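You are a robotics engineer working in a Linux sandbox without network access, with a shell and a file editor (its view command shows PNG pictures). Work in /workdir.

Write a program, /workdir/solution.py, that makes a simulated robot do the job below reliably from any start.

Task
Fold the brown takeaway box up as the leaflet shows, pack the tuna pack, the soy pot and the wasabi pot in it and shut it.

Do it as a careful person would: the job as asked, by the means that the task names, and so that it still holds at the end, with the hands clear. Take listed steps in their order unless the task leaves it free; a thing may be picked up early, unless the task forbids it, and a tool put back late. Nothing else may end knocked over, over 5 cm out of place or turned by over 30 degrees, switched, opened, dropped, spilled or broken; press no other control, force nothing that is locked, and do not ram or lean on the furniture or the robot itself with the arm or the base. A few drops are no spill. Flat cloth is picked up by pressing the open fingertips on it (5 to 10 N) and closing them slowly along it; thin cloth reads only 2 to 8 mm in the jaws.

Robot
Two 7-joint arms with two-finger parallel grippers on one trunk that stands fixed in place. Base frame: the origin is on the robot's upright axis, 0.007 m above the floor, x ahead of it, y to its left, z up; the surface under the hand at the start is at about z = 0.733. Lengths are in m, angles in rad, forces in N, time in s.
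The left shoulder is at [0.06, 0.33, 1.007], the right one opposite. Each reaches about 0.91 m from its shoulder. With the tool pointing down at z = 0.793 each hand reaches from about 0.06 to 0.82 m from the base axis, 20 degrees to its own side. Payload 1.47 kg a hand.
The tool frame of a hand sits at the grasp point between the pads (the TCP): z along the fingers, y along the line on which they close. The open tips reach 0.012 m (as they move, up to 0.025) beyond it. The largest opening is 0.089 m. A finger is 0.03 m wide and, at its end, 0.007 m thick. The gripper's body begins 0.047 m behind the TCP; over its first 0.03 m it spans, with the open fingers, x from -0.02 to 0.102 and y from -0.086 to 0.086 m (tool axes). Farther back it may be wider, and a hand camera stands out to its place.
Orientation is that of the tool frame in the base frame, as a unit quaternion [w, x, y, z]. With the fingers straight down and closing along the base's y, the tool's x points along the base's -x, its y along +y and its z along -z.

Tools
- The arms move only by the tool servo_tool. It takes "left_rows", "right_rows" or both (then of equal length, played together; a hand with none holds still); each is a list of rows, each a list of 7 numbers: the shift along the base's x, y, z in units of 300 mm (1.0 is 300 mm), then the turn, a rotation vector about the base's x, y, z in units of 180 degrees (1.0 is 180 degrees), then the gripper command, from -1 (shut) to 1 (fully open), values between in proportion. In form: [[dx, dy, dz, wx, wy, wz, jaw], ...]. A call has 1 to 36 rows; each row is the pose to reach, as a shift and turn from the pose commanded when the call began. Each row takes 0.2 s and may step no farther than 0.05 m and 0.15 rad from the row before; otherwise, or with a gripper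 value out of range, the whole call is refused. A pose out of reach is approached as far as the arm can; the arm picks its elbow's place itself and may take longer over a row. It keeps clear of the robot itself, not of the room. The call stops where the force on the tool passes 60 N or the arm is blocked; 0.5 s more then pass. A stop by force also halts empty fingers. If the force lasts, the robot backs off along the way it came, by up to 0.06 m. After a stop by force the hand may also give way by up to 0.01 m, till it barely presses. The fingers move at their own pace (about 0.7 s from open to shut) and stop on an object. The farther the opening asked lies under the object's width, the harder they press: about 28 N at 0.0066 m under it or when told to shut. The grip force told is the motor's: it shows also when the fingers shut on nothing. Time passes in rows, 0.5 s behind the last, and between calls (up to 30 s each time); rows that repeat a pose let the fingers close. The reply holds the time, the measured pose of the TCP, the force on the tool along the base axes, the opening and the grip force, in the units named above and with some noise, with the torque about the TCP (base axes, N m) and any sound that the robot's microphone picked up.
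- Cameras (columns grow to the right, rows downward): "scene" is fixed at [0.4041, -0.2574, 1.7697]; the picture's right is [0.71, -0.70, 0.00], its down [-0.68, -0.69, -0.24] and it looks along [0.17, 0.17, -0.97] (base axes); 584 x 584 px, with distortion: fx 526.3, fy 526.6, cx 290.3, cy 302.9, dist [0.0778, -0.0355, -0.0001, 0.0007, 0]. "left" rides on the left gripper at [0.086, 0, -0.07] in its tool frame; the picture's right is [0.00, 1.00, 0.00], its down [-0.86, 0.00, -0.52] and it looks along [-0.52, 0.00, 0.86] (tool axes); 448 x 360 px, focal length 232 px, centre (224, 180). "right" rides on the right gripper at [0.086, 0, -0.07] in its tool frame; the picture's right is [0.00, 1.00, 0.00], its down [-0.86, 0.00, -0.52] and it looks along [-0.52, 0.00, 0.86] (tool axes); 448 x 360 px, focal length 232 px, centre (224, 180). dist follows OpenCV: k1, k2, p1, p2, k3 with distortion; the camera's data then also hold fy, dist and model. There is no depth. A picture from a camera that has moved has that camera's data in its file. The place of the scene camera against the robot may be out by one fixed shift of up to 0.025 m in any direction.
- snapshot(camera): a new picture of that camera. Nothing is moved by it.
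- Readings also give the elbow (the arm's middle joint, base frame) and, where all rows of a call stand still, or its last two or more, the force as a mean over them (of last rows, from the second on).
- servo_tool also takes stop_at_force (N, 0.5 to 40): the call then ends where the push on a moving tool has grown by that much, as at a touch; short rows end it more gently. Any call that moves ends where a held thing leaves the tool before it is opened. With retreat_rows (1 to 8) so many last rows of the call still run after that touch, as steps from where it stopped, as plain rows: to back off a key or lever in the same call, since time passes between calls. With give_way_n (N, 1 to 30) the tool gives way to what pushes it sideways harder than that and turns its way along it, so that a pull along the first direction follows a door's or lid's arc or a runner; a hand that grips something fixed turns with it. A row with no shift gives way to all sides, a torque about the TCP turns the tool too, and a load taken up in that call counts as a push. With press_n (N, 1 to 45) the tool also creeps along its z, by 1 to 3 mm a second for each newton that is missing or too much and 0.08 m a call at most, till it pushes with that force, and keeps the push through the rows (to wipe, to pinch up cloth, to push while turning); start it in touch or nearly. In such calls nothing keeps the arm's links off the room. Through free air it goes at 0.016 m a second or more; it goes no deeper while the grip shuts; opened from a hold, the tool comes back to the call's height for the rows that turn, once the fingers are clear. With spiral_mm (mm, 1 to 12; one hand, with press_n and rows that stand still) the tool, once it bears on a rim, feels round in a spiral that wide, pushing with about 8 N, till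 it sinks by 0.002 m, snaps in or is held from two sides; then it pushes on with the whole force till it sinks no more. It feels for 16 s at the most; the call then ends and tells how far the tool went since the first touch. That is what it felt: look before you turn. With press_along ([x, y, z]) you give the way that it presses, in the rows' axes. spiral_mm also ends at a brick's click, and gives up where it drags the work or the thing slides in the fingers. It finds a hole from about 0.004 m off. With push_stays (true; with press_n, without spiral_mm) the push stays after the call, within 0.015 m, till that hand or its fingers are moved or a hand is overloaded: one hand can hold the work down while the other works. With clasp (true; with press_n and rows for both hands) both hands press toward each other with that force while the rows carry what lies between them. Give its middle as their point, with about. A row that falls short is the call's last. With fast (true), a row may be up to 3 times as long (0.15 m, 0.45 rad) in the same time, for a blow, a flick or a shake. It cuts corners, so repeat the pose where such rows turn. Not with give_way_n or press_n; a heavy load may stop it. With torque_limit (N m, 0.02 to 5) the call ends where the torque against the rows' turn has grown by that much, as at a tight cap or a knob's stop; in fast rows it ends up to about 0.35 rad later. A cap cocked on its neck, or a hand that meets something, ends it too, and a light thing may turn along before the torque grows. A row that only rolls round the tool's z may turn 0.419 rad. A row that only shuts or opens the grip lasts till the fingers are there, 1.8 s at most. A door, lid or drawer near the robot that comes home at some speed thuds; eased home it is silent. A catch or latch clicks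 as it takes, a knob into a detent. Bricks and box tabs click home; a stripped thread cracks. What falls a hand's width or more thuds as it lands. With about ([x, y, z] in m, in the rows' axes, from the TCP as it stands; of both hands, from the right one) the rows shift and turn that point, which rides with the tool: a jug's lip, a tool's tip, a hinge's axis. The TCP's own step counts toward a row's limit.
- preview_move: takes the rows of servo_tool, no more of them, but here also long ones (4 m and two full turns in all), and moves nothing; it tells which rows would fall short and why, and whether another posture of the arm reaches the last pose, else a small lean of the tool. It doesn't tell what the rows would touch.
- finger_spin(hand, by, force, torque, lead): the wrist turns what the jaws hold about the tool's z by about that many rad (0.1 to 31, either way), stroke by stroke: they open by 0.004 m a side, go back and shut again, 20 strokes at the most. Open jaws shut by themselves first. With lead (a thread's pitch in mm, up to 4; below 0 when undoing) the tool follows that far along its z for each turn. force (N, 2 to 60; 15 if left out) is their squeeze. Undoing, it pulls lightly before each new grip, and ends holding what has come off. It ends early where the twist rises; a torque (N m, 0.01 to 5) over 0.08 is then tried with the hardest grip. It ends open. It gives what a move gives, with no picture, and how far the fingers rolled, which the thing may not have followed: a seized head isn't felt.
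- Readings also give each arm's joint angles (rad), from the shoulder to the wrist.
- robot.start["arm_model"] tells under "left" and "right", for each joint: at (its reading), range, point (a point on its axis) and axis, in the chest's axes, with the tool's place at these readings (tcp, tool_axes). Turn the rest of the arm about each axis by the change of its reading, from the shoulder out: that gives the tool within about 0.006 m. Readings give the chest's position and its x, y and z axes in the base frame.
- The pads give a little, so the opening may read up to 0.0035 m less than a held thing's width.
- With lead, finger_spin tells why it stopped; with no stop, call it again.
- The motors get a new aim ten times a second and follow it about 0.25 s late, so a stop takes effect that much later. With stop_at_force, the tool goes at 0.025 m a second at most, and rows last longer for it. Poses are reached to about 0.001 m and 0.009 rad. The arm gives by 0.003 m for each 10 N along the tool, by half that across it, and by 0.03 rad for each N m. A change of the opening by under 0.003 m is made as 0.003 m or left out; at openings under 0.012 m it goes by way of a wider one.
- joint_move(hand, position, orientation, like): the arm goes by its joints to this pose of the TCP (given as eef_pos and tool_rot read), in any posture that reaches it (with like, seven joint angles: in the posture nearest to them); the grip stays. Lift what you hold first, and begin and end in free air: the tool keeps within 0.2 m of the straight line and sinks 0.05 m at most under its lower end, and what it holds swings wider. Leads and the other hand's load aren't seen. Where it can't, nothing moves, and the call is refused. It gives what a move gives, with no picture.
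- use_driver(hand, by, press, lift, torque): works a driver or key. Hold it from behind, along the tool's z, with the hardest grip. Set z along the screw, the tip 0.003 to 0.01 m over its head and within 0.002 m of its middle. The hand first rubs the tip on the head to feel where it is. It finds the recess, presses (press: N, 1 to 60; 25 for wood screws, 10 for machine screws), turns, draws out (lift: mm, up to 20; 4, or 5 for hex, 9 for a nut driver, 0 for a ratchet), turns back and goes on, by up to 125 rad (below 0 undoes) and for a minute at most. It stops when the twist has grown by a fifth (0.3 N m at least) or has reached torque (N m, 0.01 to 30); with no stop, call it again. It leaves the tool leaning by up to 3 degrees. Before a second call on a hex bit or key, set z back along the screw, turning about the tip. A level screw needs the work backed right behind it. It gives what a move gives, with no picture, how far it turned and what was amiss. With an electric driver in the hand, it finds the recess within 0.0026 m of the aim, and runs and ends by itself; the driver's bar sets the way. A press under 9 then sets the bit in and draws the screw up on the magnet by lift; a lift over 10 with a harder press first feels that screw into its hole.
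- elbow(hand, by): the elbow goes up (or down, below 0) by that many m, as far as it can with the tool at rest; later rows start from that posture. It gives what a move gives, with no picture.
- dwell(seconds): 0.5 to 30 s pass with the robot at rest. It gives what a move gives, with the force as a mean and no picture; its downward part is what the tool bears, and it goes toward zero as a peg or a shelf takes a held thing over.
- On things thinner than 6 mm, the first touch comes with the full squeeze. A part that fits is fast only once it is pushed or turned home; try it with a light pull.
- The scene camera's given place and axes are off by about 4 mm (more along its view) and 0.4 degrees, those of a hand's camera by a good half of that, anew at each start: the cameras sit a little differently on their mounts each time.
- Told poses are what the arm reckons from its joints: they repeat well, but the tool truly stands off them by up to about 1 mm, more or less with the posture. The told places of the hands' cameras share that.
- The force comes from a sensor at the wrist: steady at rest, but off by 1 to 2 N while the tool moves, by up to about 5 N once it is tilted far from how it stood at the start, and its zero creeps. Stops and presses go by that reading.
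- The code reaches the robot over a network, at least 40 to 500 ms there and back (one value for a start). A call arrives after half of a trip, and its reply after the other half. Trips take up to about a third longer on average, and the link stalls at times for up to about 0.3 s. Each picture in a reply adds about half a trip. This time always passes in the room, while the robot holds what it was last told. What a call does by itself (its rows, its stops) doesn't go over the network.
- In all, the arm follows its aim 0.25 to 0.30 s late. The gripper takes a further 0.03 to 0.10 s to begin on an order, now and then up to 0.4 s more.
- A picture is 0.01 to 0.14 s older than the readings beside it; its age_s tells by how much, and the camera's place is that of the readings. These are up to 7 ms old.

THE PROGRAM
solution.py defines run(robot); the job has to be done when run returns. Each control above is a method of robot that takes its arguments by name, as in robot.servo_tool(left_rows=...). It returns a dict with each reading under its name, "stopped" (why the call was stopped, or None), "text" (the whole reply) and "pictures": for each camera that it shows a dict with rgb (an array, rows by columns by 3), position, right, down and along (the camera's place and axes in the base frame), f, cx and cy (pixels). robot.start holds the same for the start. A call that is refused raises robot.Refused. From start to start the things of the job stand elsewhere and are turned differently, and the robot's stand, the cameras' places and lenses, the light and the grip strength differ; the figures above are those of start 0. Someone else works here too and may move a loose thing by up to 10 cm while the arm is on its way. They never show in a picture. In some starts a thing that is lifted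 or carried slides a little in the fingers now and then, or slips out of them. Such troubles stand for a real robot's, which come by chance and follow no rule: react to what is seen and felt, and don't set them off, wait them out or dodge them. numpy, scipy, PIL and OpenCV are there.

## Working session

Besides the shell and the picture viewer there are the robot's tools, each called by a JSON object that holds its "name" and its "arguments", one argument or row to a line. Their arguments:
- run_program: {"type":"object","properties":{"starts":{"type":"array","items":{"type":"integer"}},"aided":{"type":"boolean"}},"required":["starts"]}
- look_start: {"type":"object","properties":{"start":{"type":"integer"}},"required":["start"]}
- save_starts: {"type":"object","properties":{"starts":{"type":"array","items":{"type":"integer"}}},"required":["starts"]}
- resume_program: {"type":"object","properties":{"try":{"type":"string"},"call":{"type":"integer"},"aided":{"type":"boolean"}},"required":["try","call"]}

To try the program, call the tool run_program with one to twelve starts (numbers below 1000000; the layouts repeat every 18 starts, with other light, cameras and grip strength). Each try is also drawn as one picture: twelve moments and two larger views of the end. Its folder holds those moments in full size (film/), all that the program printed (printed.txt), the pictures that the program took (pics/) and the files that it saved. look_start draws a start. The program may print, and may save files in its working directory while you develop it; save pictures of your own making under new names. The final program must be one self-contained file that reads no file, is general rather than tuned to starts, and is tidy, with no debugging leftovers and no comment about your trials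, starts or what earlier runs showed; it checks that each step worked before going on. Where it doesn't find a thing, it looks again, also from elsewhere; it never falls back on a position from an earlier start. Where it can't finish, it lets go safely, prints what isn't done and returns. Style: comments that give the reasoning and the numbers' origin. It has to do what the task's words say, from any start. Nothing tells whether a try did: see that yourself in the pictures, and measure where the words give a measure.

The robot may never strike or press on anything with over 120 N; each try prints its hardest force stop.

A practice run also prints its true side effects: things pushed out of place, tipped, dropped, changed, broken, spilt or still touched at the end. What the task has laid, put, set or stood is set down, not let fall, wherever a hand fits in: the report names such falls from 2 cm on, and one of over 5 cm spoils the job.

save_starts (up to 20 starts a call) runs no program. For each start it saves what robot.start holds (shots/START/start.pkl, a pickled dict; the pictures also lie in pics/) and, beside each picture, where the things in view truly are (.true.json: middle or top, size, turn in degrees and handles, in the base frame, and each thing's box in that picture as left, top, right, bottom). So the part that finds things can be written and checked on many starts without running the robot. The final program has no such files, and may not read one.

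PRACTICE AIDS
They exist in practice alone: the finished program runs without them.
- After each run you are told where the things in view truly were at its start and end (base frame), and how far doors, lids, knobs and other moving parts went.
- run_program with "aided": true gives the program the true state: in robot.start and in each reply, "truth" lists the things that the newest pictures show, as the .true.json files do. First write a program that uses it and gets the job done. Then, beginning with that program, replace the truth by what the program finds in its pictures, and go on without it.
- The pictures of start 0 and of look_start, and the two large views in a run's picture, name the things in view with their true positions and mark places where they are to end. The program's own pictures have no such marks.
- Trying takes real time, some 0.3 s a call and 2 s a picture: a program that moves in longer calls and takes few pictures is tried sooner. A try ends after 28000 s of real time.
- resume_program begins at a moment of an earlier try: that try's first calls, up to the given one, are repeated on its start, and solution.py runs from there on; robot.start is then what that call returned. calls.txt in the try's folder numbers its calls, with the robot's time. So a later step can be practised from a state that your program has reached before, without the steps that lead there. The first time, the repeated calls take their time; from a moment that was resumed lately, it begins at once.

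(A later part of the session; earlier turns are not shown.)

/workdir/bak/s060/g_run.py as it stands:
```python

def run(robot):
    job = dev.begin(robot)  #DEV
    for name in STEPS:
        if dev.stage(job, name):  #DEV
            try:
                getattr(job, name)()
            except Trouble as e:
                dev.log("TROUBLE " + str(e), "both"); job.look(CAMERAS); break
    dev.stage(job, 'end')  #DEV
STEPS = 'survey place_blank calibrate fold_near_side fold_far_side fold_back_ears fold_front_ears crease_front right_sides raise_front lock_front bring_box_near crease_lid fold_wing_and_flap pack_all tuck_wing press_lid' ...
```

```bash
cd /workdir && ls && wc -l src/*.py && cat src/a_geom.py src/c_arms.py
```

```text
L
L2
bak
dev
ed.py
kin.py
mk
mont.py
pics
rect.py
runs
shots
solution.py
src
start0
t_draw.py
t_f.py
t_g.py
t_g2.py
t_ik.py
t_it.py
t_out.py
t_out2.py
t_ov.py
t_reach.py
t_tip.py
t_v1.py
t_v2.py
t_v3.py
t_v4.py
t_v5.py
t_w.py
tab.py
tab2.py
tr.py
v
  217 src/a_geom.py
  255 src/b_vision.py
  148 src/c_arms.py
  196 src/d_job.py
  392 src/e_fold.py
  161 src/f_pack.py
   62 src/g_run.py
   74 src/z_dev.py
 1505 total
"""Fold the takeaway box, pack the tuna pack, the soy pot and the wasabi pot, and shut it.

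The card springs back: a crease keeps about 0.6 of the angle it was bent to. Panels that have
to stand by themselves are therefore bent far past the upright, one hand holding the work while
the other folds. One lid wing is left springy on purpose: its friction keeps the lid shut.

Lengths are in m, angles in degrees. The box's own axes have their origin on the table under the
middle of its floor, with x to its far side, y to its front wall and z up.
"""
import re
from functools import partial
from itertools import combinations
from typing import NamedTuple

import cv2
import numpy as np
from scipy.optimize import least_squares
from scipy.spatial.transform import Rotation

X, Y, Z = np.eye(3)
HANDS = ("left", "right")
CAMERAS = HANDS + ("scene",)


class Trouble(Exception):
    """A step did not come out as it should."""


# ---------------------------------------------------------------------------------- geometry

def sind(angle):
    return np.sin(np.radians(angle))


def cosd(angle):
    return np.cos(np.radians(angle))


def unit(v):
    return np.asarray(v, float) / np.linalg.norm(v, axis=-1, keepdims=True)


def dot(a, b):
    return np.sum(a * b, axis=-1)


def wrap(angle, period=360):
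    return (angle + period / 2) % period - period / 2


def rot(axis, angle):
    return cv2.Rodrigues(unit(axis) * np.radians(angle))[0]


def raised(direction, angle):
    """A level direction turned upward."""
    return direction * cosd(angle) + Z * sind(angle)


def frame(fingers, camera):
    """Tool axes with the fingers pointing one way and the hand's camera to one side."""
    z = unit(fingers)
    x = unit(camera - z * (camera @ z))
    return np.column_stack([x, np.cross(z, x), z])


def leaning(toward, angle, camera):
    """Tool axes with the fingers down and the wrist leaning over toward a side."""
    return frame(-Z * cosd(angle) - unit(toward) * sind(angle), camera)


def tip_length(opening):
    """How far the fingertips reach past the TCP: they swing on links 55 mm long."""
    return np.sqrt(0.055 ** 2 - (opening / 2 - 0.009) ** 2) - 0.0295


class Pose(NamedTuple):
    """Place of the TCP, tool axes and opening of one hand."""
    p: np.ndarray
    R: np.ndarray
    w: float

    def shifted(self, by):
        return self._replace(p=self.p + by)

    def opened(self, w):
        return self._replace(w=w)

    def swung(self, pivot, axis, angle):
        turn = rot(axis, angle)
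        return Pose(pivot + turn @ (self.p - pivot), turn @ self.R, self.w)

    def tips(self):
        return self.p + self.R[:, 2] * tip_length(self.w)


def tips_at(point, R, w=0.0, spot=(0, 0)):
    """The pose that brings a spot of the fingertips (tool x, y from their middle) to a point."""
    return Pose(point - R @ [*spot, tip_length(w)], R, w)


# ----------------------------------------------------------------------------------- the box

# The cut of the blank, measured on pictures of it; its scale is fitted anew in each run.
CARD = 0.003
SIDE_X, END_Y, EAR_Y = 0.0865, 0.0915, 0.088      # creases round the floor, and of the ears
WALL, LID, WING_X, TUCK = 0.0512, 0.1728, 0.082, 0.042   # TUCK: depth of the wings and the flap
RIM = WALL + CARD
NEAR, FAR = -1, 1
SIDE_NAME = {NEAR: "near", FAR: "far"}


class Panel(NamedTuple):
    parent: str
    outward: np.ndarray     # across its crease, in the flat blank
    crease: float           # how far out that crease lies
    outline: np.ndarray     # convex, counter-clockwise


def cut_blank():
    def panel(parent, outward, crease, corners):
        hull = cv2.convexHull(np.float32(corners))[:, 0]
        return Panel(parent, outward, crease, np.column_stack([hull, np.full(len(hull), CARD / 2)]))

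    def strip(parent, way, y0, y1, half0, half1):
        corners = [(s * half, way * y) for s in (-1, 1) for half, y in ((half0, y0), (half1, y1))]
        return panel(parent, way * Y, y0, corners)

    top, end = END_Y + WALL, END_Y + WALL + LID
    panels = {"floor": strip("", 1, -END_Y, END_Y, SIDE_X, SIDE_X),
              "front": strip("floor", 1, END_Y, top, SIDE_X, SIDE_X),
              "top": strip("front", 1, top, 0.1494, 0.084, 0.084),
              "inner": strip("top", 1, 0.1494, 0.199, 0.084, 0.0815),
              "back": strip("floor", -1, END_Y, top, SIDE_X, SIDE_X),
              "lid": strip("back", -1, top, end, WING_X, WING_X),
              "flap": strip("lid", -1, end, end + TUCK, 0.077, 0.066)}
    ear = np.array([(0.089, EAR_Y), (0.089, 0.147), (0.125, 0.147), (0.135, 0.128), (0.135, EAR_Y)])
    wing = np.array([(WING_X, 0.149), (0.092, 0.153), (0.102, 0.162), (0.113, 0.175),
                     (0.124, 0.194), (0.124, 0.295), (WING_X, 0.309)])
    for s, name in SIDE_NAME.items():
        corners = [(s * x, y) for x in (SIDE_X, SIDE_X + WALL) for y in (-EAR_Y, EAR_Y)]
        panels[name + " side"] = panel("floor", s * X, SIDE_X, corners)
        panels[name + " front ear"] = panel(name + " side", Y, EAR_Y, ear * (s, 1))
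        panels[name + " back ear"] = panel(name + " side", -Y, EAR_Y, ear * (s, -1))
        panels[name + " wing"] = panel("lid", s * X, WING_X, wing * (s, -1))
    return panels


def sample_edges(panels, gap=0.005):
    """Points along all edges of all panels: the panel's number, the place, the edge's direction."""
    numbers, places, directions = [], [], []
    for number, panel in enumerate(panels.values()):
        for a, b in zip(panel.outline, np.roll(panel.outline, -1, axis=0)):
            count = int(np.linalg.norm(b - a) / gap)
            for t in (np.arange(count) + 0.5) / count:
                numbers.append(number)
                places.append(a + (b - a) * t)
                directions.append(unit(b - a))
    return np.array(numbers), np.array(places), np.array(directions)


PANELS = cut_blank()
EDGE_PANEL, EDGE_PLACE, EDGE_DIRECTION = sample_edges(PANELS)


class Box(dict):
    """What is known of the box: x, y, yaw, the table's z, its scale and the angle of each crease."""

    def axes(self):
        return rot(Z, self["yaw"])

    def point(self, p):
        return [self["x"], self["y"], self["z"]] + self["scale"] * np.asarray(p, float) @ self.axes().T

    def middle(self):
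        return self.point([0, 0, 0])

    def local(self, p):
        return (p - self.middle()) @ self.axes() / self["scale"]

    def apart(self, other):
        """Whether two places of the box differ by more than handling and a rough search explain."""
        return np.linalg.norm(self.middle() - other.middle()) > 0.016 or abs(self["yaw"] - other["yaw"]) > 5

    def slide(self, by):
        self.update(x=self["x"] + by[0], y=self["y"] + by[1])

    def placements(self):
        """For each panel the matrix and shift that take it from the flat blank to the base frame."""
        placed = {"floor": (self["scale"] * self.axes(), self.middle())}
        for name, panel in PANELS.items():
            if panel.parent:
                M, shift = placed[panel.parent]
                fold = rot(np.cross(panel.outward, Z), self[name])
                crease = panel.outward * panel.crease + Z * CARD / 2
                placed[name] = (M @ fold, shift + M @ (crease - fold @ crease))
        return placed

    def edges(self):
        """The edge samples in the base frame: places, directions and their panels' normals."""
        M, shift = (np.array(part)[EDGE_PANEL] for part in zip(*self.placements().values()))
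        return (np.einsum("nij,nj->ni", M, EDGE_PLACE) + shift,
                np.einsum("nij,nj->ni", M, EDGE_DIRECTION), M[:, :, 2])

    def covers(self, eye, points):
        """Whether the lines of sight from the eye through the points meet card."""
        met = np.zeros(len(points), bool)
        for name, (M, shift) in self.placements().items():
            back = np.linalg.inv(M)
            origin, rays = back @ (eye - shift), (points - eye) @ back.T
            reach = (CARD / 2 - origin[2]) / (rays[:, 2] + 1e-12)
            outline = PANELS[name].outline
            inward = np.cross(Z, np.roll(outline, -1, axis=0) - outline)
            depth = (origin + reach[:, None] * rays) @ inward.T - dot(outline, inward)
            met |= (reach > 0) & (depth >= 0).all(axis=1)
        return met


# -------------------------------------------------------------------------------------- arms

FINGER_WIDE, FINGER_THICK = 0.015, 0.007    # half a finger's width; its thickness at the tip
STIFFNESS = 1700                            # N/m by which an arm gives way, at its stiffest
SHOULDER = {"left": np.array([0.06, 0.33]), "right": np.array([0.06, -0.33])}


def turn_between(a, b):
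    return Rotation.from_matrix(b.R @ a.R.T).as_rotvec()


def between(a, b, t):
    turn = Rotation.from_rotvec(turn_between(a, b) * t).as_matrix()
    return Pose(a.p + (b.p - a.p) * t, turn @ a.R, a.w + (b.w - a.w) * t)


def straight_rows(start, end, step, turn):
    """Rows that take both hands from one pair of poses to the next in short enough steps."""
    count = max(max(np.linalg.norm(end[h].p - start[h].p) / step,
                    np.linalg.norm(turn_between(start[h], end[h])) / turn) for h in HANDS)
    count = max(1, int(np.ceil(count)))
    return [{h: between(start[h], end[h], (i + 1) / count) for h in HANDS} for i in range(count)]


class Arms:
    """Moves the hands through poses, and keeps track of where they are aimed and what they feel."""

    def __init__(self, robot):
        self.robot, self.reply = robot, robot.start
        self.aim = {hand: self.measured(hand) for hand in HANDS}
        self.told = dict(self.aim)      # what the robot counts rows from; a stop resets it
        self.zero = {hand: np.zeros(3) for hand in HANDS}
        self.clicks = 0

    def measured(self, hand):
        w, x, y, z = self.reply[hand + "_tool_rot"]
        return Pose(np.array(self.reply[hand + "_eef_pos"]), Rotation.from_quat([x, y, z, w]).as_matrix(),
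                    self.reply[hand + "_opening"])

    def force(self, hand):
        return np.array(self.reply[hand + "_ft_force"]) - self.zero[hand]

    def tare(self, hand):
        """The force reading drifts with the hand's tilt, so it is zeroed in free air before use."""
        self.zero[hand] = np.array(self.reply[hand + "_ft_force"])

    def relaxed(self, hand):
        """Where the hand truly is, without the push that its aim adds."""
        return self.measured(hand).opened(self.aim[hand].w)

    def move(self, ways, step=0.04, turn=0.13, rest=0.0, touch=None):
        """Takes each hand in `ways` through its poses, leg by leg together, and rests there for
        some seconds. A hand without poses keeps its aim, and so its push. With `touch` (N) the
        move ends at a touch, and tells whether there was one."""
        moving = list(ways)
        ways = {h: [way] if isinstance(way, Pose) else list(way) for h, way in {**self.aim, **ways}.items()}
        rows = [self.aim]
        for leg in range(max(map(len, ways.values()))):
            end = {hand: way[min(leg, len(way) - 1)] for hand, way in ways.items()}
            rows += straight_rows(rows[-1], end, step, turn)
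        rows = rows[1:] + rows[-1:] * round(rest / 0.2)
        while rows:
            rows = straight_rows(self.told, rows[0], 0.049, 0.149) + rows[1:]
            done, stopped = self.play(rows[:36], touch)
            if "as much as was asked" in stopped:
                self.aim.update({hand: self.told[hand] for hand in moving})
                return True
            if stopped and "held thing" not in stopped:     # the steps check their grips themselves
                self.aim = dict(self.told)
                raise Trouble(stopped)
            rows = rows[done:]
            if stopped:     # the stop has taken all push away: it is built up again first
                rows = [self.aim] * 3 + rows
        return False

    def play(self, rows, touch):
        """One call of the servo tool; gives how many rows ran and why it stopped."""
        arguments = {"stop_at_force": touch} if touch else {}
        for hand, told in self.told.items():
            arguments[hand + "_rows"] = [
                np.r_[(row[hand].p - told.p) / 0.3, turn_between(told, row[hand]) / np.pi,
                      np.clip(row[hand].w / 0.0445 - 1, -1, 1)].tolist() for row in rows]
        self.reply = self.robot.servo_tool(**arguments)
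        text, stopped = self.reply["text"], self.reply["stopped"] or ""
        self.clicks += sum(line.count("click") for line in text.splitlines() if line.startswith("heard"))
        stopped = stopped or "".join(re.findall(r".*out of reach.*", text))
        row = re.search(r"row (\d+)", stopped)
        done = int(row.group(1)) if row else len(rows)
        self.aim = dict(rows[done - 1])
        self.told = {hand: self.relaxed(hand) if stopped else self.aim[hand] for hand in HANDS}
        return done, stopped

    def go(self, hand, way, **how):
        return self.move({hand: way}, **how)

    def rise(self, hand, by, **how):
        self.go(hand, self.relaxed(hand).shifted(by * Z), **how)

    def grip(self, hand, w):
        """Sets the opening, and gives the one that the fingers reach."""
        self.go(hand, self.aim[hand].opened(w), rest=0.8)
        return self.measured(hand).w

    def squeeze(self, hand, force):
        """Squeezes for a moment harder than a plain grip does, and gives the opening afterwards.
        The only tool that sets the squeeze also rolls the wrist; the least roll is asked and undone."""
        self.reply = self.robot.finger_spin(hand=hand, by=-0.1, force=force)
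        self.told = {either: self.measured(either) for either in HANDS}
        return self.grip(hand, 0)

    def push(self, forces):
        """Aims hands that are in touch so much deeper that they push with these forces."""
        for _ in range(2):
            self.move({hand: self.aim[hand].shifted((wanted + self.force(hand)) / STIFFNESS)
                       for hand, wanted in forces.items()}, step=0.005, rest=0.4)

    def touch_down(self, hand, pose, above=0.015):
        """Lowers the hand onto what should be at this pose; gives how much higher it was met."""
        self.go(hand, pose.shifted(above * Z), rest=0.4)
        self.tare(hand)
        while self.go(hand, pose.shifted(-max(0.01, 0.8 * above) * Z), step=0.0015, touch=2):
            height = self.measured(hand).p[2] - pose.p[2]
            # The force is unsteady in motion; a true touch still shows at rest, a little deeper.
            self.go(hand, pose.shifted((height - 0.0012) * Z), rest=0.2)
            if self.force(hand)[2] > 1:
                return height
        raise Trouble(f"the {hand} hand met nothing where it was to touch down")

    def press(self, hand, pose, force=20, above=0.015):
        self.touch_down(hand, pose, above)
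        self.push({hand: -force * Z})

    def unwind(self, hand, pose):
        """Goes to a pose in the plain posture, elbow up and no twist in the arm, from which all
        the later moves stay inside the joints' ranges."""
        side = 1 if hand == "right" else -1
        dx, dy = pose.p[:2] - SHOULDER[hand]
        heading = np.arctan2(dy, dx)
        roll = wrap(np.arctan2(pose.R[1, 0], pose.R[0, 0]) - heading, 2 * np.pi)
        self.reply = self.robot.joint_move(
            hand=hand, position=pose.p.tolist(),
            orientation=np.roll(Rotation.from_matrix(pose.R).as_quat(), 1).tolist(),
            like=np.array([side * heading, 0.2, 0, 1.9, 0, 1.0, -side * roll]).tolist())
        self.aim[hand] = self.told[hand] = self.relaxed(hand)
        if self.reply["stopped"]:
            raise Trouble(self.reply["stopped"])
```

```bash
cd /workdir && cat src/d_job.py src/g_run.py src/z_dev.py; cat mk L
```

```text
# --------------------------------------------------------------------------------------- job

TABLE_GUESS = 0.74          # the table's height as told, till it has been seen and touched
CAMERA_ON_HAND = np.array([0.086, 0, -0.07])
TIP_GIVE = 0.0007           # how far the fingertips give before a touch is felt
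TRAY_FLOOR = 0.004
GRIP_HEIGHT = 0.0065        # fingertips this high clear the tray's rim, and their joints the next pot
SURVEY_EYES = {"left": np.array([0.58, 0.17, 0]), "right": np.array([0.56, -0.3, 0])}

# How the hands stand at the box. The left one works from the front and the right one from the
# lid's end, leaning apart so that both fit over it.
LEFT_HOLDING = leaning(Y, 45, -Y)
LEFT_FOLDING = leaning(Y, 22, X)
LEFT_UPRIGHT = leaning(Y, 0, X)
RIGHT_HOLDING = leaning(-Y, 20, -Y)
RIGHT_FOLDING = leaning(-Y, 10, -Y)
RIGHT_UPRIGHT = leaning(-Y, 0, -Y)

# Where the goods go: a finger's room between them, and clear of where the wings and the flap come down.
SPOTS = {TUNA: (-0.034, -0.003), SOY: (0.036, -0.035), WASABI: (0.036, 0.029)}


def looking_down(eye, heading):
    """The pose that puts a hand's camera at a point, on the given side of the hand; the lean
    takes up most of the camera's slant."""
    camera = rot(Z, heading) @ X
    R = leaning(-camera, 20, camera)
    return Pose(eye - R @ CAMERA_ON_HAND, R, 0.0)


class Job:
    def __init__(self, robot):
        self.robot, self.arms = robot, Arms(robot)
        self.mounts = {camera: np.zeros(6) for camera in MOUNT_PLAY}
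        self.box = Box(dict.fromkeys(PANELS, 0.0), x=0.55, y=-0.1, z=TABLE_GUESS, yaw=0.0, scale=1.0)
        self.creases = {}       # crease: the angle it should rest at, and how far that may be out
        self.cameras = HANDS    # the scene camera is too far out to measure with till it is calibrated
        self.grey = None        # the table's colour in the left hand's camera
        self.front = None       # the table's front edge
        self.tray_y = None      # how far the tray reaches toward the box
        self.goods = {}         # where each of the goods was last seen

    def at(self, point, R, w=0.0, spot=(0, 0)):
        """A pose of the fingertips, given in the box's axes."""
        return tips_at(self.box.point(point), self.box.axes() @ R, w, spot)

    def way(self, direction):
        return self.box.axes() @ direction

    def over(self, place, height):
        return np.array([*place[:2], self.box["z"] + height])

    # ---------------------------------------------------------------------------- looking

    def look(self, cameras):
        return [View(camera, self.robot.snapshot(camera=camera)["pictures"][camera], self.mounts)
                for camera in cameras]

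    def overlooking(self, height, left_heading, right_heading):
        return {"left": looking_down(self.box.point([0, 0.13, height]), left_heading),
                "right": looking_down(self.box.point([0, -0.26, height]), right_heading)}

    def expect(self, angle, play, *creases):
        self.creases.update(dict.fromkeys(creases, (angle, play)))

    def locate(self, strict=True):
        """Finds the box anew, also after someone has moved it. If `strict`, that ends the step,
        for the hands then stand at the wrong places."""
        views, was = self.look(self.cameras), Box(self.box)
        self.box.update({name: angle for name, (angle, _) in self.creases.items()})
        dev.keep(self, views)  #DEV
        play = {"x": 0.02, "y": 0.02, "yaw": 5, **{name: p for name, (_, p) in self.creases.items()}}
        search_box(self.box, views, 0.12, 30)
        search_box(self.box, views, 0.04, 10)
        fitting = fit_box(self.box, views, play)
        dev.located(self, fitting)  #DEV
        if fitting < WELL_SEEN:
            self.box.update(was)
            raise Trouble("the box cannot be made out")
        if strict and self.box.apart(was):
            raise Trouble("the box is not where it was")
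        return views

    def folded(self, angle, play, name):
        """Looks whether a panel that was to come to this angle has truly left its place."""
        before = self.box[name]
        self.expect(angle, play, name)
        if shows_at(self.box, self.locate(), name, before):
            self.expect(before, 15, name)
            self.box[name] = before
            return False
        return True

    def survey(self):
        """Finds the blank, the goods and the table's edge, and from them the place to work at."""
        for shift in ([0, 0, 0], [-0.1, 0.08, 0], [0.06, -0.1, 0]):
            poses = {hand: looking_down(self.over(eye + shift, 0.43), 0) for hand, eye in SURVEY_EYES.items()}
            for hand in HANDS:
                self.arms.unwind(hand, poses[hand])
            self.arms.move(poses, rest=0.6)
            views, blank = self.look(CAMERAS), Box(self.box)
            search_box(blank, views[:2], 0.3, 180)
            fitting = fit_box(blank, views[:2], {"x": 0.02, "y": 0.02, "z": 0.02, "yaw": 5})
            if fitting >= WELL_SEEN:
                break
        else:
            raise Trouble("the flat box is not to be seen")
        self.box.update(blank, yaw=wrap(blank["yaw"]))
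        dev.located(self, fitting)  #DEV
        self.align_scene(views[2:])
        self.front = table_front(views, self.box["z"])
        self.grey = table_grey(views[0])
        self.note_goods(views[0], SURVEY_EYES["left"], 0.3)
        # The goods lie in a row on a tray that reaches about 0.085 m to either side of them and
        # 0.055 m beyond.
        ends = [(self.goods.get(name) or self.seek(name)).middle for name in (TUNA, WASABI)]
        row = unit(ends[1] - ends[0])
        self.tray_y = min(end[1] for end in ends) - 0.055 * abs(row[1]) - 0.085 * abs(row[0])
        dev.say("front", np.array(self.front), "tray", self.tray_y)  #DEV

    def align_scene(self, views):
        """Takes out the scene camera's fixed shift roughly, by where it shows the blank."""
        seen = Box(self.box)
        search_box(seen, views, 0.04, 0)
        self.mounts["scene"][:3] += views[0].axes @ (self.box.middle() - seen.middle())

    def calibrate(self):
        """Seen from two heights and two sides, the flat blank shows how the cameras truly sit."""
        views = []
        for stand in ((0.3, -45, 0), (0.2, 10, 60), (0.2, -100, -90)):
            self.arms.move(self.overlooking(*stand), rest=0.6)
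            views += self.look(CAMERAS)
            self.check_unmoved(views[-3:])
        dev.keep(self, views)  #DEV
        self.align_scene(views[2::3])
        fit_box(self.box, views, {"x": 0.02, "y": 0.02, "z": 0.0005, "yaw": 5, "scale": 0.02}, calibrate=True)
        self.cameras = CAMERAS
        dev.located(self, 0)  #DEV
        dev.say(self.box["scale"], {k: np.round(v * 1000, 1) for k, v in self.mounts.items()})  #DEV

    def check_unmoved(self, views):
        seen = Box(self.box)
        search_box(seen, views, 0.12, 30)
        if seen.apart(self.box):
            self.box.update(seen)
            raise Trouble("the box is not where it was")

    # --------------------------------------------------------------------- the work place

    def work_place(self, y, behind_edge):
        """As near to 0.46 m ahead, where both arms are at ease, as the table's edge allows."""
        edge = self.front[0] + self.front[1] * y
        return np.array([np.clip(0.46, edge + behind_edge, edge + 0.22), y, 0.0])

    def place_blank(self):
        """Slides the blank square to the robot and clear of the tray, where both arms reach it.
        A fingertip in each of two opposite notches cages it, however slippery it is."""
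        arms, box = self.arms, self.box
        start = np.array([box[key] for key in ("x", "y", "yaw")])
        goal = self.work_place(min(-0.15, self.tray_y - 0.23), 0.135)
        # For each hand: the notch, a spot on the card beside it, the way out of it, the tool's axes.
        notches = {"left": ([-0.0855, 0.163, 0], [-0.09, 0.115, CARD], [-0.01, 0.01, 0], leaning(-X, 0, -Y)),
                   "right": ([0.115, -0.163, 0], [0.11, -0.115, CARD], [0.014, -0.008, 0], leaning(-X, 14, -Y))}
        spots = {"left": (0, -FINGER_THICK), "right": (0, FINGER_THICK)}
        cards = {hand: self.at(card, R, 0, spots[hand]) for hand, (_, card, _, R) in notches.items()}
        arms.move({hand: card.shifted(0.05 * Z) for hand, card in cards.items()}, rest=0.4)
        self.check_unmoved(self.look(CAMERAS))
        heights = {hand: arms.touch_down(hand, card, 0.02) for hand, card in cards.items()}
        dev.log("touch", "both", np.array(list(heights.values())) * 1000)  #DEV
        ways = {}
        for hand, (notch, _, out, R) in notches.items():
            # The tips are rounded, and ride up on the card unless they bear on the table.
            seated = self.at(notch, R, 0, spots[hand]).shifted((heights[hand] - 0.0015) * Z)
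            beside = seated.shifted(self.way(out))
            ways[hand] = [cards[hand].shifted((heights[hand] + 0.01) * Z), beside.shifted(0.012 * Z),
                          beside, beside, seated]
        arms.move(ways, step=0.007, rest=0.4)
        dev.log("caged", "both")  #DEV
        box["z"] += heights["left"] + TIP_GIVE
        ways = {hand: [] for hand in HANDS}
        for t in np.linspace(0, 1, 9)[1:]:
            x, y, yaw = start + (goal - start) * t
            # The front corners are drawn back from the tray first, and then kept off it.
            over = y + 0.2 * cosd(yaw) + 0.1 * abs(sind(yaw)) - (self.tray_y - 0.02)
            y -= max(over, 0) * min(1, 3 * t)
            for hand in HANDS:
                turned = arms.aim[hand].swung(box.middle(), Z, yaw - start[2])
                ways[hand].append(turned.shifted([x - start[0], y - start[1], 0]))
        arms.move(ways, step=0.012, rest=0.4)
        dev.log("dragged", "both")  #DEV
        arms.move({hand: arms.relaxed(hand).shifted(0.01 * Z) for hand in HANDS}, step=0.008)
        box.update(zip(("x", "y", "yaw"), goal))
        arms.move(self.overlooking(0.3, -45, 0), rest=0.6)
        self.locate()


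    # ------------------------------------------------------------------------- recovering

    def let_go(self):
        """Takes both hands off the work, setting down first what the left one carries."""
        arms = self.arms
        arms.move({hand: arms.relaxed(hand) for hand in HANDS}, step=0.01)
        if self.carrying() and arms.force("left")[2] < 1:
            height = arms.aim["left"].tips()[2] - self.box["z"]
            arms.rise("left", -height, step=0.004, touch=3)
        for hand in HANDS:
            if arms.measured(hand).w > arms.aim[hand].w + 0.001:
                arms.grip(hand, arms.measured(hand).w + 0.015)
        back = {hand: pose.shifted(-0.05 * pose.R[:, 2]) for hand, pose in arms.aim.items()}
        arms.move({hand: [pose, pose.shifted(max(self.box["z"] + 0.24 - pose.p[2], 0) * Z)]
                   for hand, pose in back.items()}, step=0.02)

    def recover(self):
        self.let_go()
        if self.tray_y is not None:
            for hand, pose in self.overlooking(0.36, -45, -45).items():
                self.arms.unwind(hand, pose)
            self.locate(strict=False)

    def attempt(self, step):
        """Tries a step a few times, each time from a fresh look; gives whether it worked."""
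        for _ in range(4):
            try:
                step()
                return True
            except (Trouble, self.robot.Refused) as trouble:
                print("Trouble:", trouble)
                dev.log(f"TROUBLE {trouble}", "both"); self.look(CAMERAS)  #DEV
            try:
                self.recover()
            except (Trouble, self.robot.Refused) as trouble:
                print("Trouble in standing back:", trouble)
                dev.log(f"TROUBLE2 {trouble}", "both")  #DEV
        return False


def run(robot):
    job = Job(robot)
    job = dev.begin(robot)  #DEV
    plan = {
        "laying the flat box ready": [job.survey, job.place_blank, job.calibrate],
        "folding the sides up": [job.fold_near_side, job.fold_far_side],
        "folding the ears in": [job.fold_back_ears, job.fold_front_ears],
        "raising and locking the front wall":
            [job.crease_front, job.right_sides, job.raise_front, job.lock_front, job.seat_tabs],
        "folding the back wall, the wings and the flap":
            [job.bring_box_near, job.refold_back_ears, job.crease_lid, job.fold_wing_and_flap],
        **{"packing the " + name: [partial(job.pack, name)] for name in GOODS},
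        "shutting the lid": [job.tuck_lid, job.check_lid]}
    for number, steps in enumerate(plan.values()):
        steps = (s for s in steps if dev.stage(job, s))  #DEV
        if not all(job.attempt(step) for step in steps):
            print("Not done:", "; ".join(list(plan)[number:]))
            dev.stage(job, 'failed')  #DEV
            return
    print("The box is folded, packed and shut.")
    dev.stage(job, 'end')  #DEV

import pickle, base64, traceback
np.set_printoptions(precision=4, suppress=True, linewidth=220)
class Spy:
    def __init__(s, r): s.r = r; s.start = r.start; s.Refused = r.Refused; dev.note(r.start)
    def __getattr__(s, k):
        f = getattr(s.r, k)
        def g(**a):
            dev.n += 1
            try: rep = f(**a)
            except s.Refused as e: dev.say('   REFUSED', k, str(e)[:300]); raise
            dev.note(rep)
            if k not in ('snapshot', 'preview_move'):
                odd = [l[:200] for l in rep['text'].split('\n') if not l.startswith(('t:', 'stops so far', 'left_', 'right_', 'chest', 'left joints allow', 'right joints allow')) and 'as much as was asked' not in l]
                if odd: dev.say('   !', dev.n, odd)
                if any('out of reach' in l for l in odd): dev.say({h: rep[h + '_joint angles'] for h in HANDS})
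                dev.trace.append((dev.n, {k: v for k, v in rep.items() if k.startswith(('left_', 'right_')) or k == 't'}, dev.ang()))
            return rep
        return g
SHORT = {'left side': 'far side', 'right side': 'near side', 'left front ear': 'far front ear', 'right front ear': 'near front ear', 'left back ear': 'far back ear', 'right back ear': 'near back ear', 'front wall': 'front', 'wall top': 'top', 'inner wall': 'inner', 'back wall': 'back', 'lid': 'lid', 'lid flap': 'flap', 'left lid wing': 'far wing', 'right lid wing': 'near wing'}
def abbr(k): return ''.join(w[0] for w in k.split()) if ' ' in k else k[:3]
class dev:
    n = 0; misfit = {}; T = {}; LOG = open('log.txt', 'w'); trace = []; told = {}
    def say(*a): print(*a, file=dev.LOG, flush=True)
    def note(rep):
        for t in dev.T.values(): t['old'] = True
        for t in rep.get('truth', []):
            k = t['name'].replace('brown takeaway box ', ''); dev.T[SHORT.get(k, k)] = dict(t)
    def ang(): return {k: t['now'] for k, t in sorted(dev.T.items()) if 'now' in t}
    def changes():
        out = []
        for k, v in dev.ang().items():
            if abs(v - dev.told.get(k, 0)) >= 1.5: out.append(f'{abbr(k)}={v:.0f}'); dev.told[k] = v
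        return ' '.join(out)
    def off():
        b = dev.T.get('brown takeaway box'); B = dev.job.box
        if not b: return ''
        e = B.local(np.array(b['centre'])) * 1000
        return f"box{'~' if b.get('old') else ''}({e[0]:.1f},{e[1]:.1f},{e[2]-1.5:.1f},{wrap(b['yaw']-180-B['yaw']):.1f}" + (f",tilt {b['tilt']})" if b.get('tilt') else ')')
    def log(tag, hand=None, *more):
        A = dev.job.arms; s = ''
        for h in (HANDS if hand == 'both' else [hand] if hand else []):
            e = (A.measured(h).p - A.aim[h].p) * 1000; F = A.force(h)
            s += f" {h[0].upper()} e({e[0]:.0f},{e[1]:.0f},{e[2]:.0f}) F({F[0]:.1f},{F[1]:.1f},{F[2]:.1f}) w{A.measured(h).w*1000:.1f}"
        dev.say(f'{dev.n} {tag}{s}', dev.off(), dev.changes(), *more)
    def fit(views, matches, result):
        k = np.cumsum([0] + [len(m[0]) for m in matches])
        dev.q = ' '.join(f'{v.camera[0]}{(np.abs(result.fun[a:b]) < 1.5).sum()}/{b - a}' for v, a, b in zip(views, k, k[1:]))
    def keep(job, views):
        pickle.dump((dict(job.box), dict(job.creases), {k: v.copy() for k, v in job.mounts.items()}, [(v.camera, v.picture) for v in views], dev.T, job.grey), open(f'look{dev.n:03d}.pkl', 'wb'))
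    def located(job, q):
        B = job.box; doubt = dev.doubt; dev.q = f'q{q:.2f}'
        dev.say(f"{dev.n}  LOC ({B['x']:.3f},{B['y']:.3f},{B['yaw']:.1f})", dev.off(), dev.q, *([f"+-({doubt['x']*1000:.1f},{doubt['y']*1000:.1f},{doubt['yaw']:.2f})"] + [f"{abbr(k)}:{B[k]:.0f}/{dev.ang().get(k, -99):.0f}" for k in job.creases if k in doubt and doubt[k] < 1.5 and job.creases[k][1] > 3] if doubt else []))
    def goods(found):
        for k, g in found.items():
            t = dev.T.get(k)
            dev.say('   ', k, g.middle[:2], np.round([g.length * 1000, g.width * 1000], 1), *([np.round((g.middle - t['centre']) * 1000, 1), t['size'], round(wrap(np.degrees(np.arctan2(g.along[1], g.along[0])) - t['yaw'], 180), 1) if k == TUNA else ''] if t else []))
    def begin(robot):
        job = dev.job = Job(Spy(robot)); dev.on = STATE is None
        if STATE:
            dev.n, d, a, dev.T = pickle.loads(base64.b64decode(STATE))
            job.box = Box(d.pop('box')); job.goods = {k: Thing(*v) for k, v in d.pop('goods').items()}; job.__dict__.update(d)
            job.arms.aim = {h: Pose(*v) for h, v in a[0].items()}; job.arms.zero = a[1]; job.arms.told = {h: Pose(*v) for h, v in a[-1 if len(a) > 2 else 0].items()}
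        return job
    def stage(job, name):
        if not isinstance(name, str): name = getattr(name, '__name__', None) or name.args[0].split()[0]
        if name == FIRST: dev.on = True
        if not dev.on: return False
        d = {k: v for k, v in job.__dict__.items() if k not in ('robot', 'arms')}; d['box'] = dict(job.box); d['goods'] = {k: tuple(v) for k, v in d.get('goods', {}).items()}
        pickle.dump((dev.n, d, ({h: tuple(p) for h, p in job.arms.aim.items()}, job.arms.zero, {h: tuple(p) for h, p in job.arms.told.items()}), dev.T), open(f'state_{name}.pkl', 'wb'))
        pickle.dump(dev.trace, open('trace.pkl', 'wb'))
        dev.say(f"== {name} call {dev.n} t {job.arms.reply['t']}", dev.off(), ' '.join(f'{abbr(k)}={v:.0f}' for k, v in dev.ang().items() if abs(v) > 1.5))
        if name == LAST: dev.on = False
        return dev.on
#!/usr/bin/env python3
"""mk [last] [try first]: dev build; mk final: clean build"""
import sys,glob,base64,pickle
a=sys.argv[1:]
src=''.join(open(f).read() for f in sorted(glob.glob('/workdir/src/[a-y]*.py')))
if a==['final']:
    src=''.join(l for l in src.splitlines(True) if not l.rstrip().endswith('#DEV'))
else:
    last=a[0] if a else None; st=first=None
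    if len(a)>1:
        first=a[2]; d=glob.glob(f'/workdir/runs/{a[1]}*')[0]; b=open(f'{d}/state_{first}.pkl','rb').read(); st=base64.b64encode(b); print(d,'call',pickle.loads(b)[0])
    src+=open('/workdir/src/z_dev.py').read()+f'STATE={st!r}\nFIRST={first!r}\nLAST={last!r}\n'
compile(src,'solution.py','exec'); open('/workdir/solution.py','w').write(src)
#!/bin/bash
# L [fromstep] [grep] [width]
n=${N:-$(ls runs | tail -1 | cut -c1-3)}; for d in runs/${n}*; do echo $d; sed -n "/^== ${1:-}/,\$p" $d/log.txt | grep -e "${2:-.}" | sed -e 's/stopped in row \([0-9]*\) (\(.\).* hand): the held thing.*/held \2 \1/' -e 's/ +-([^)]*)//' -e 's/ w0.0//g' -e 's/\(^== .* t [0-9]*\).*/\1/' | cut -c1-${3:-200}; done
```

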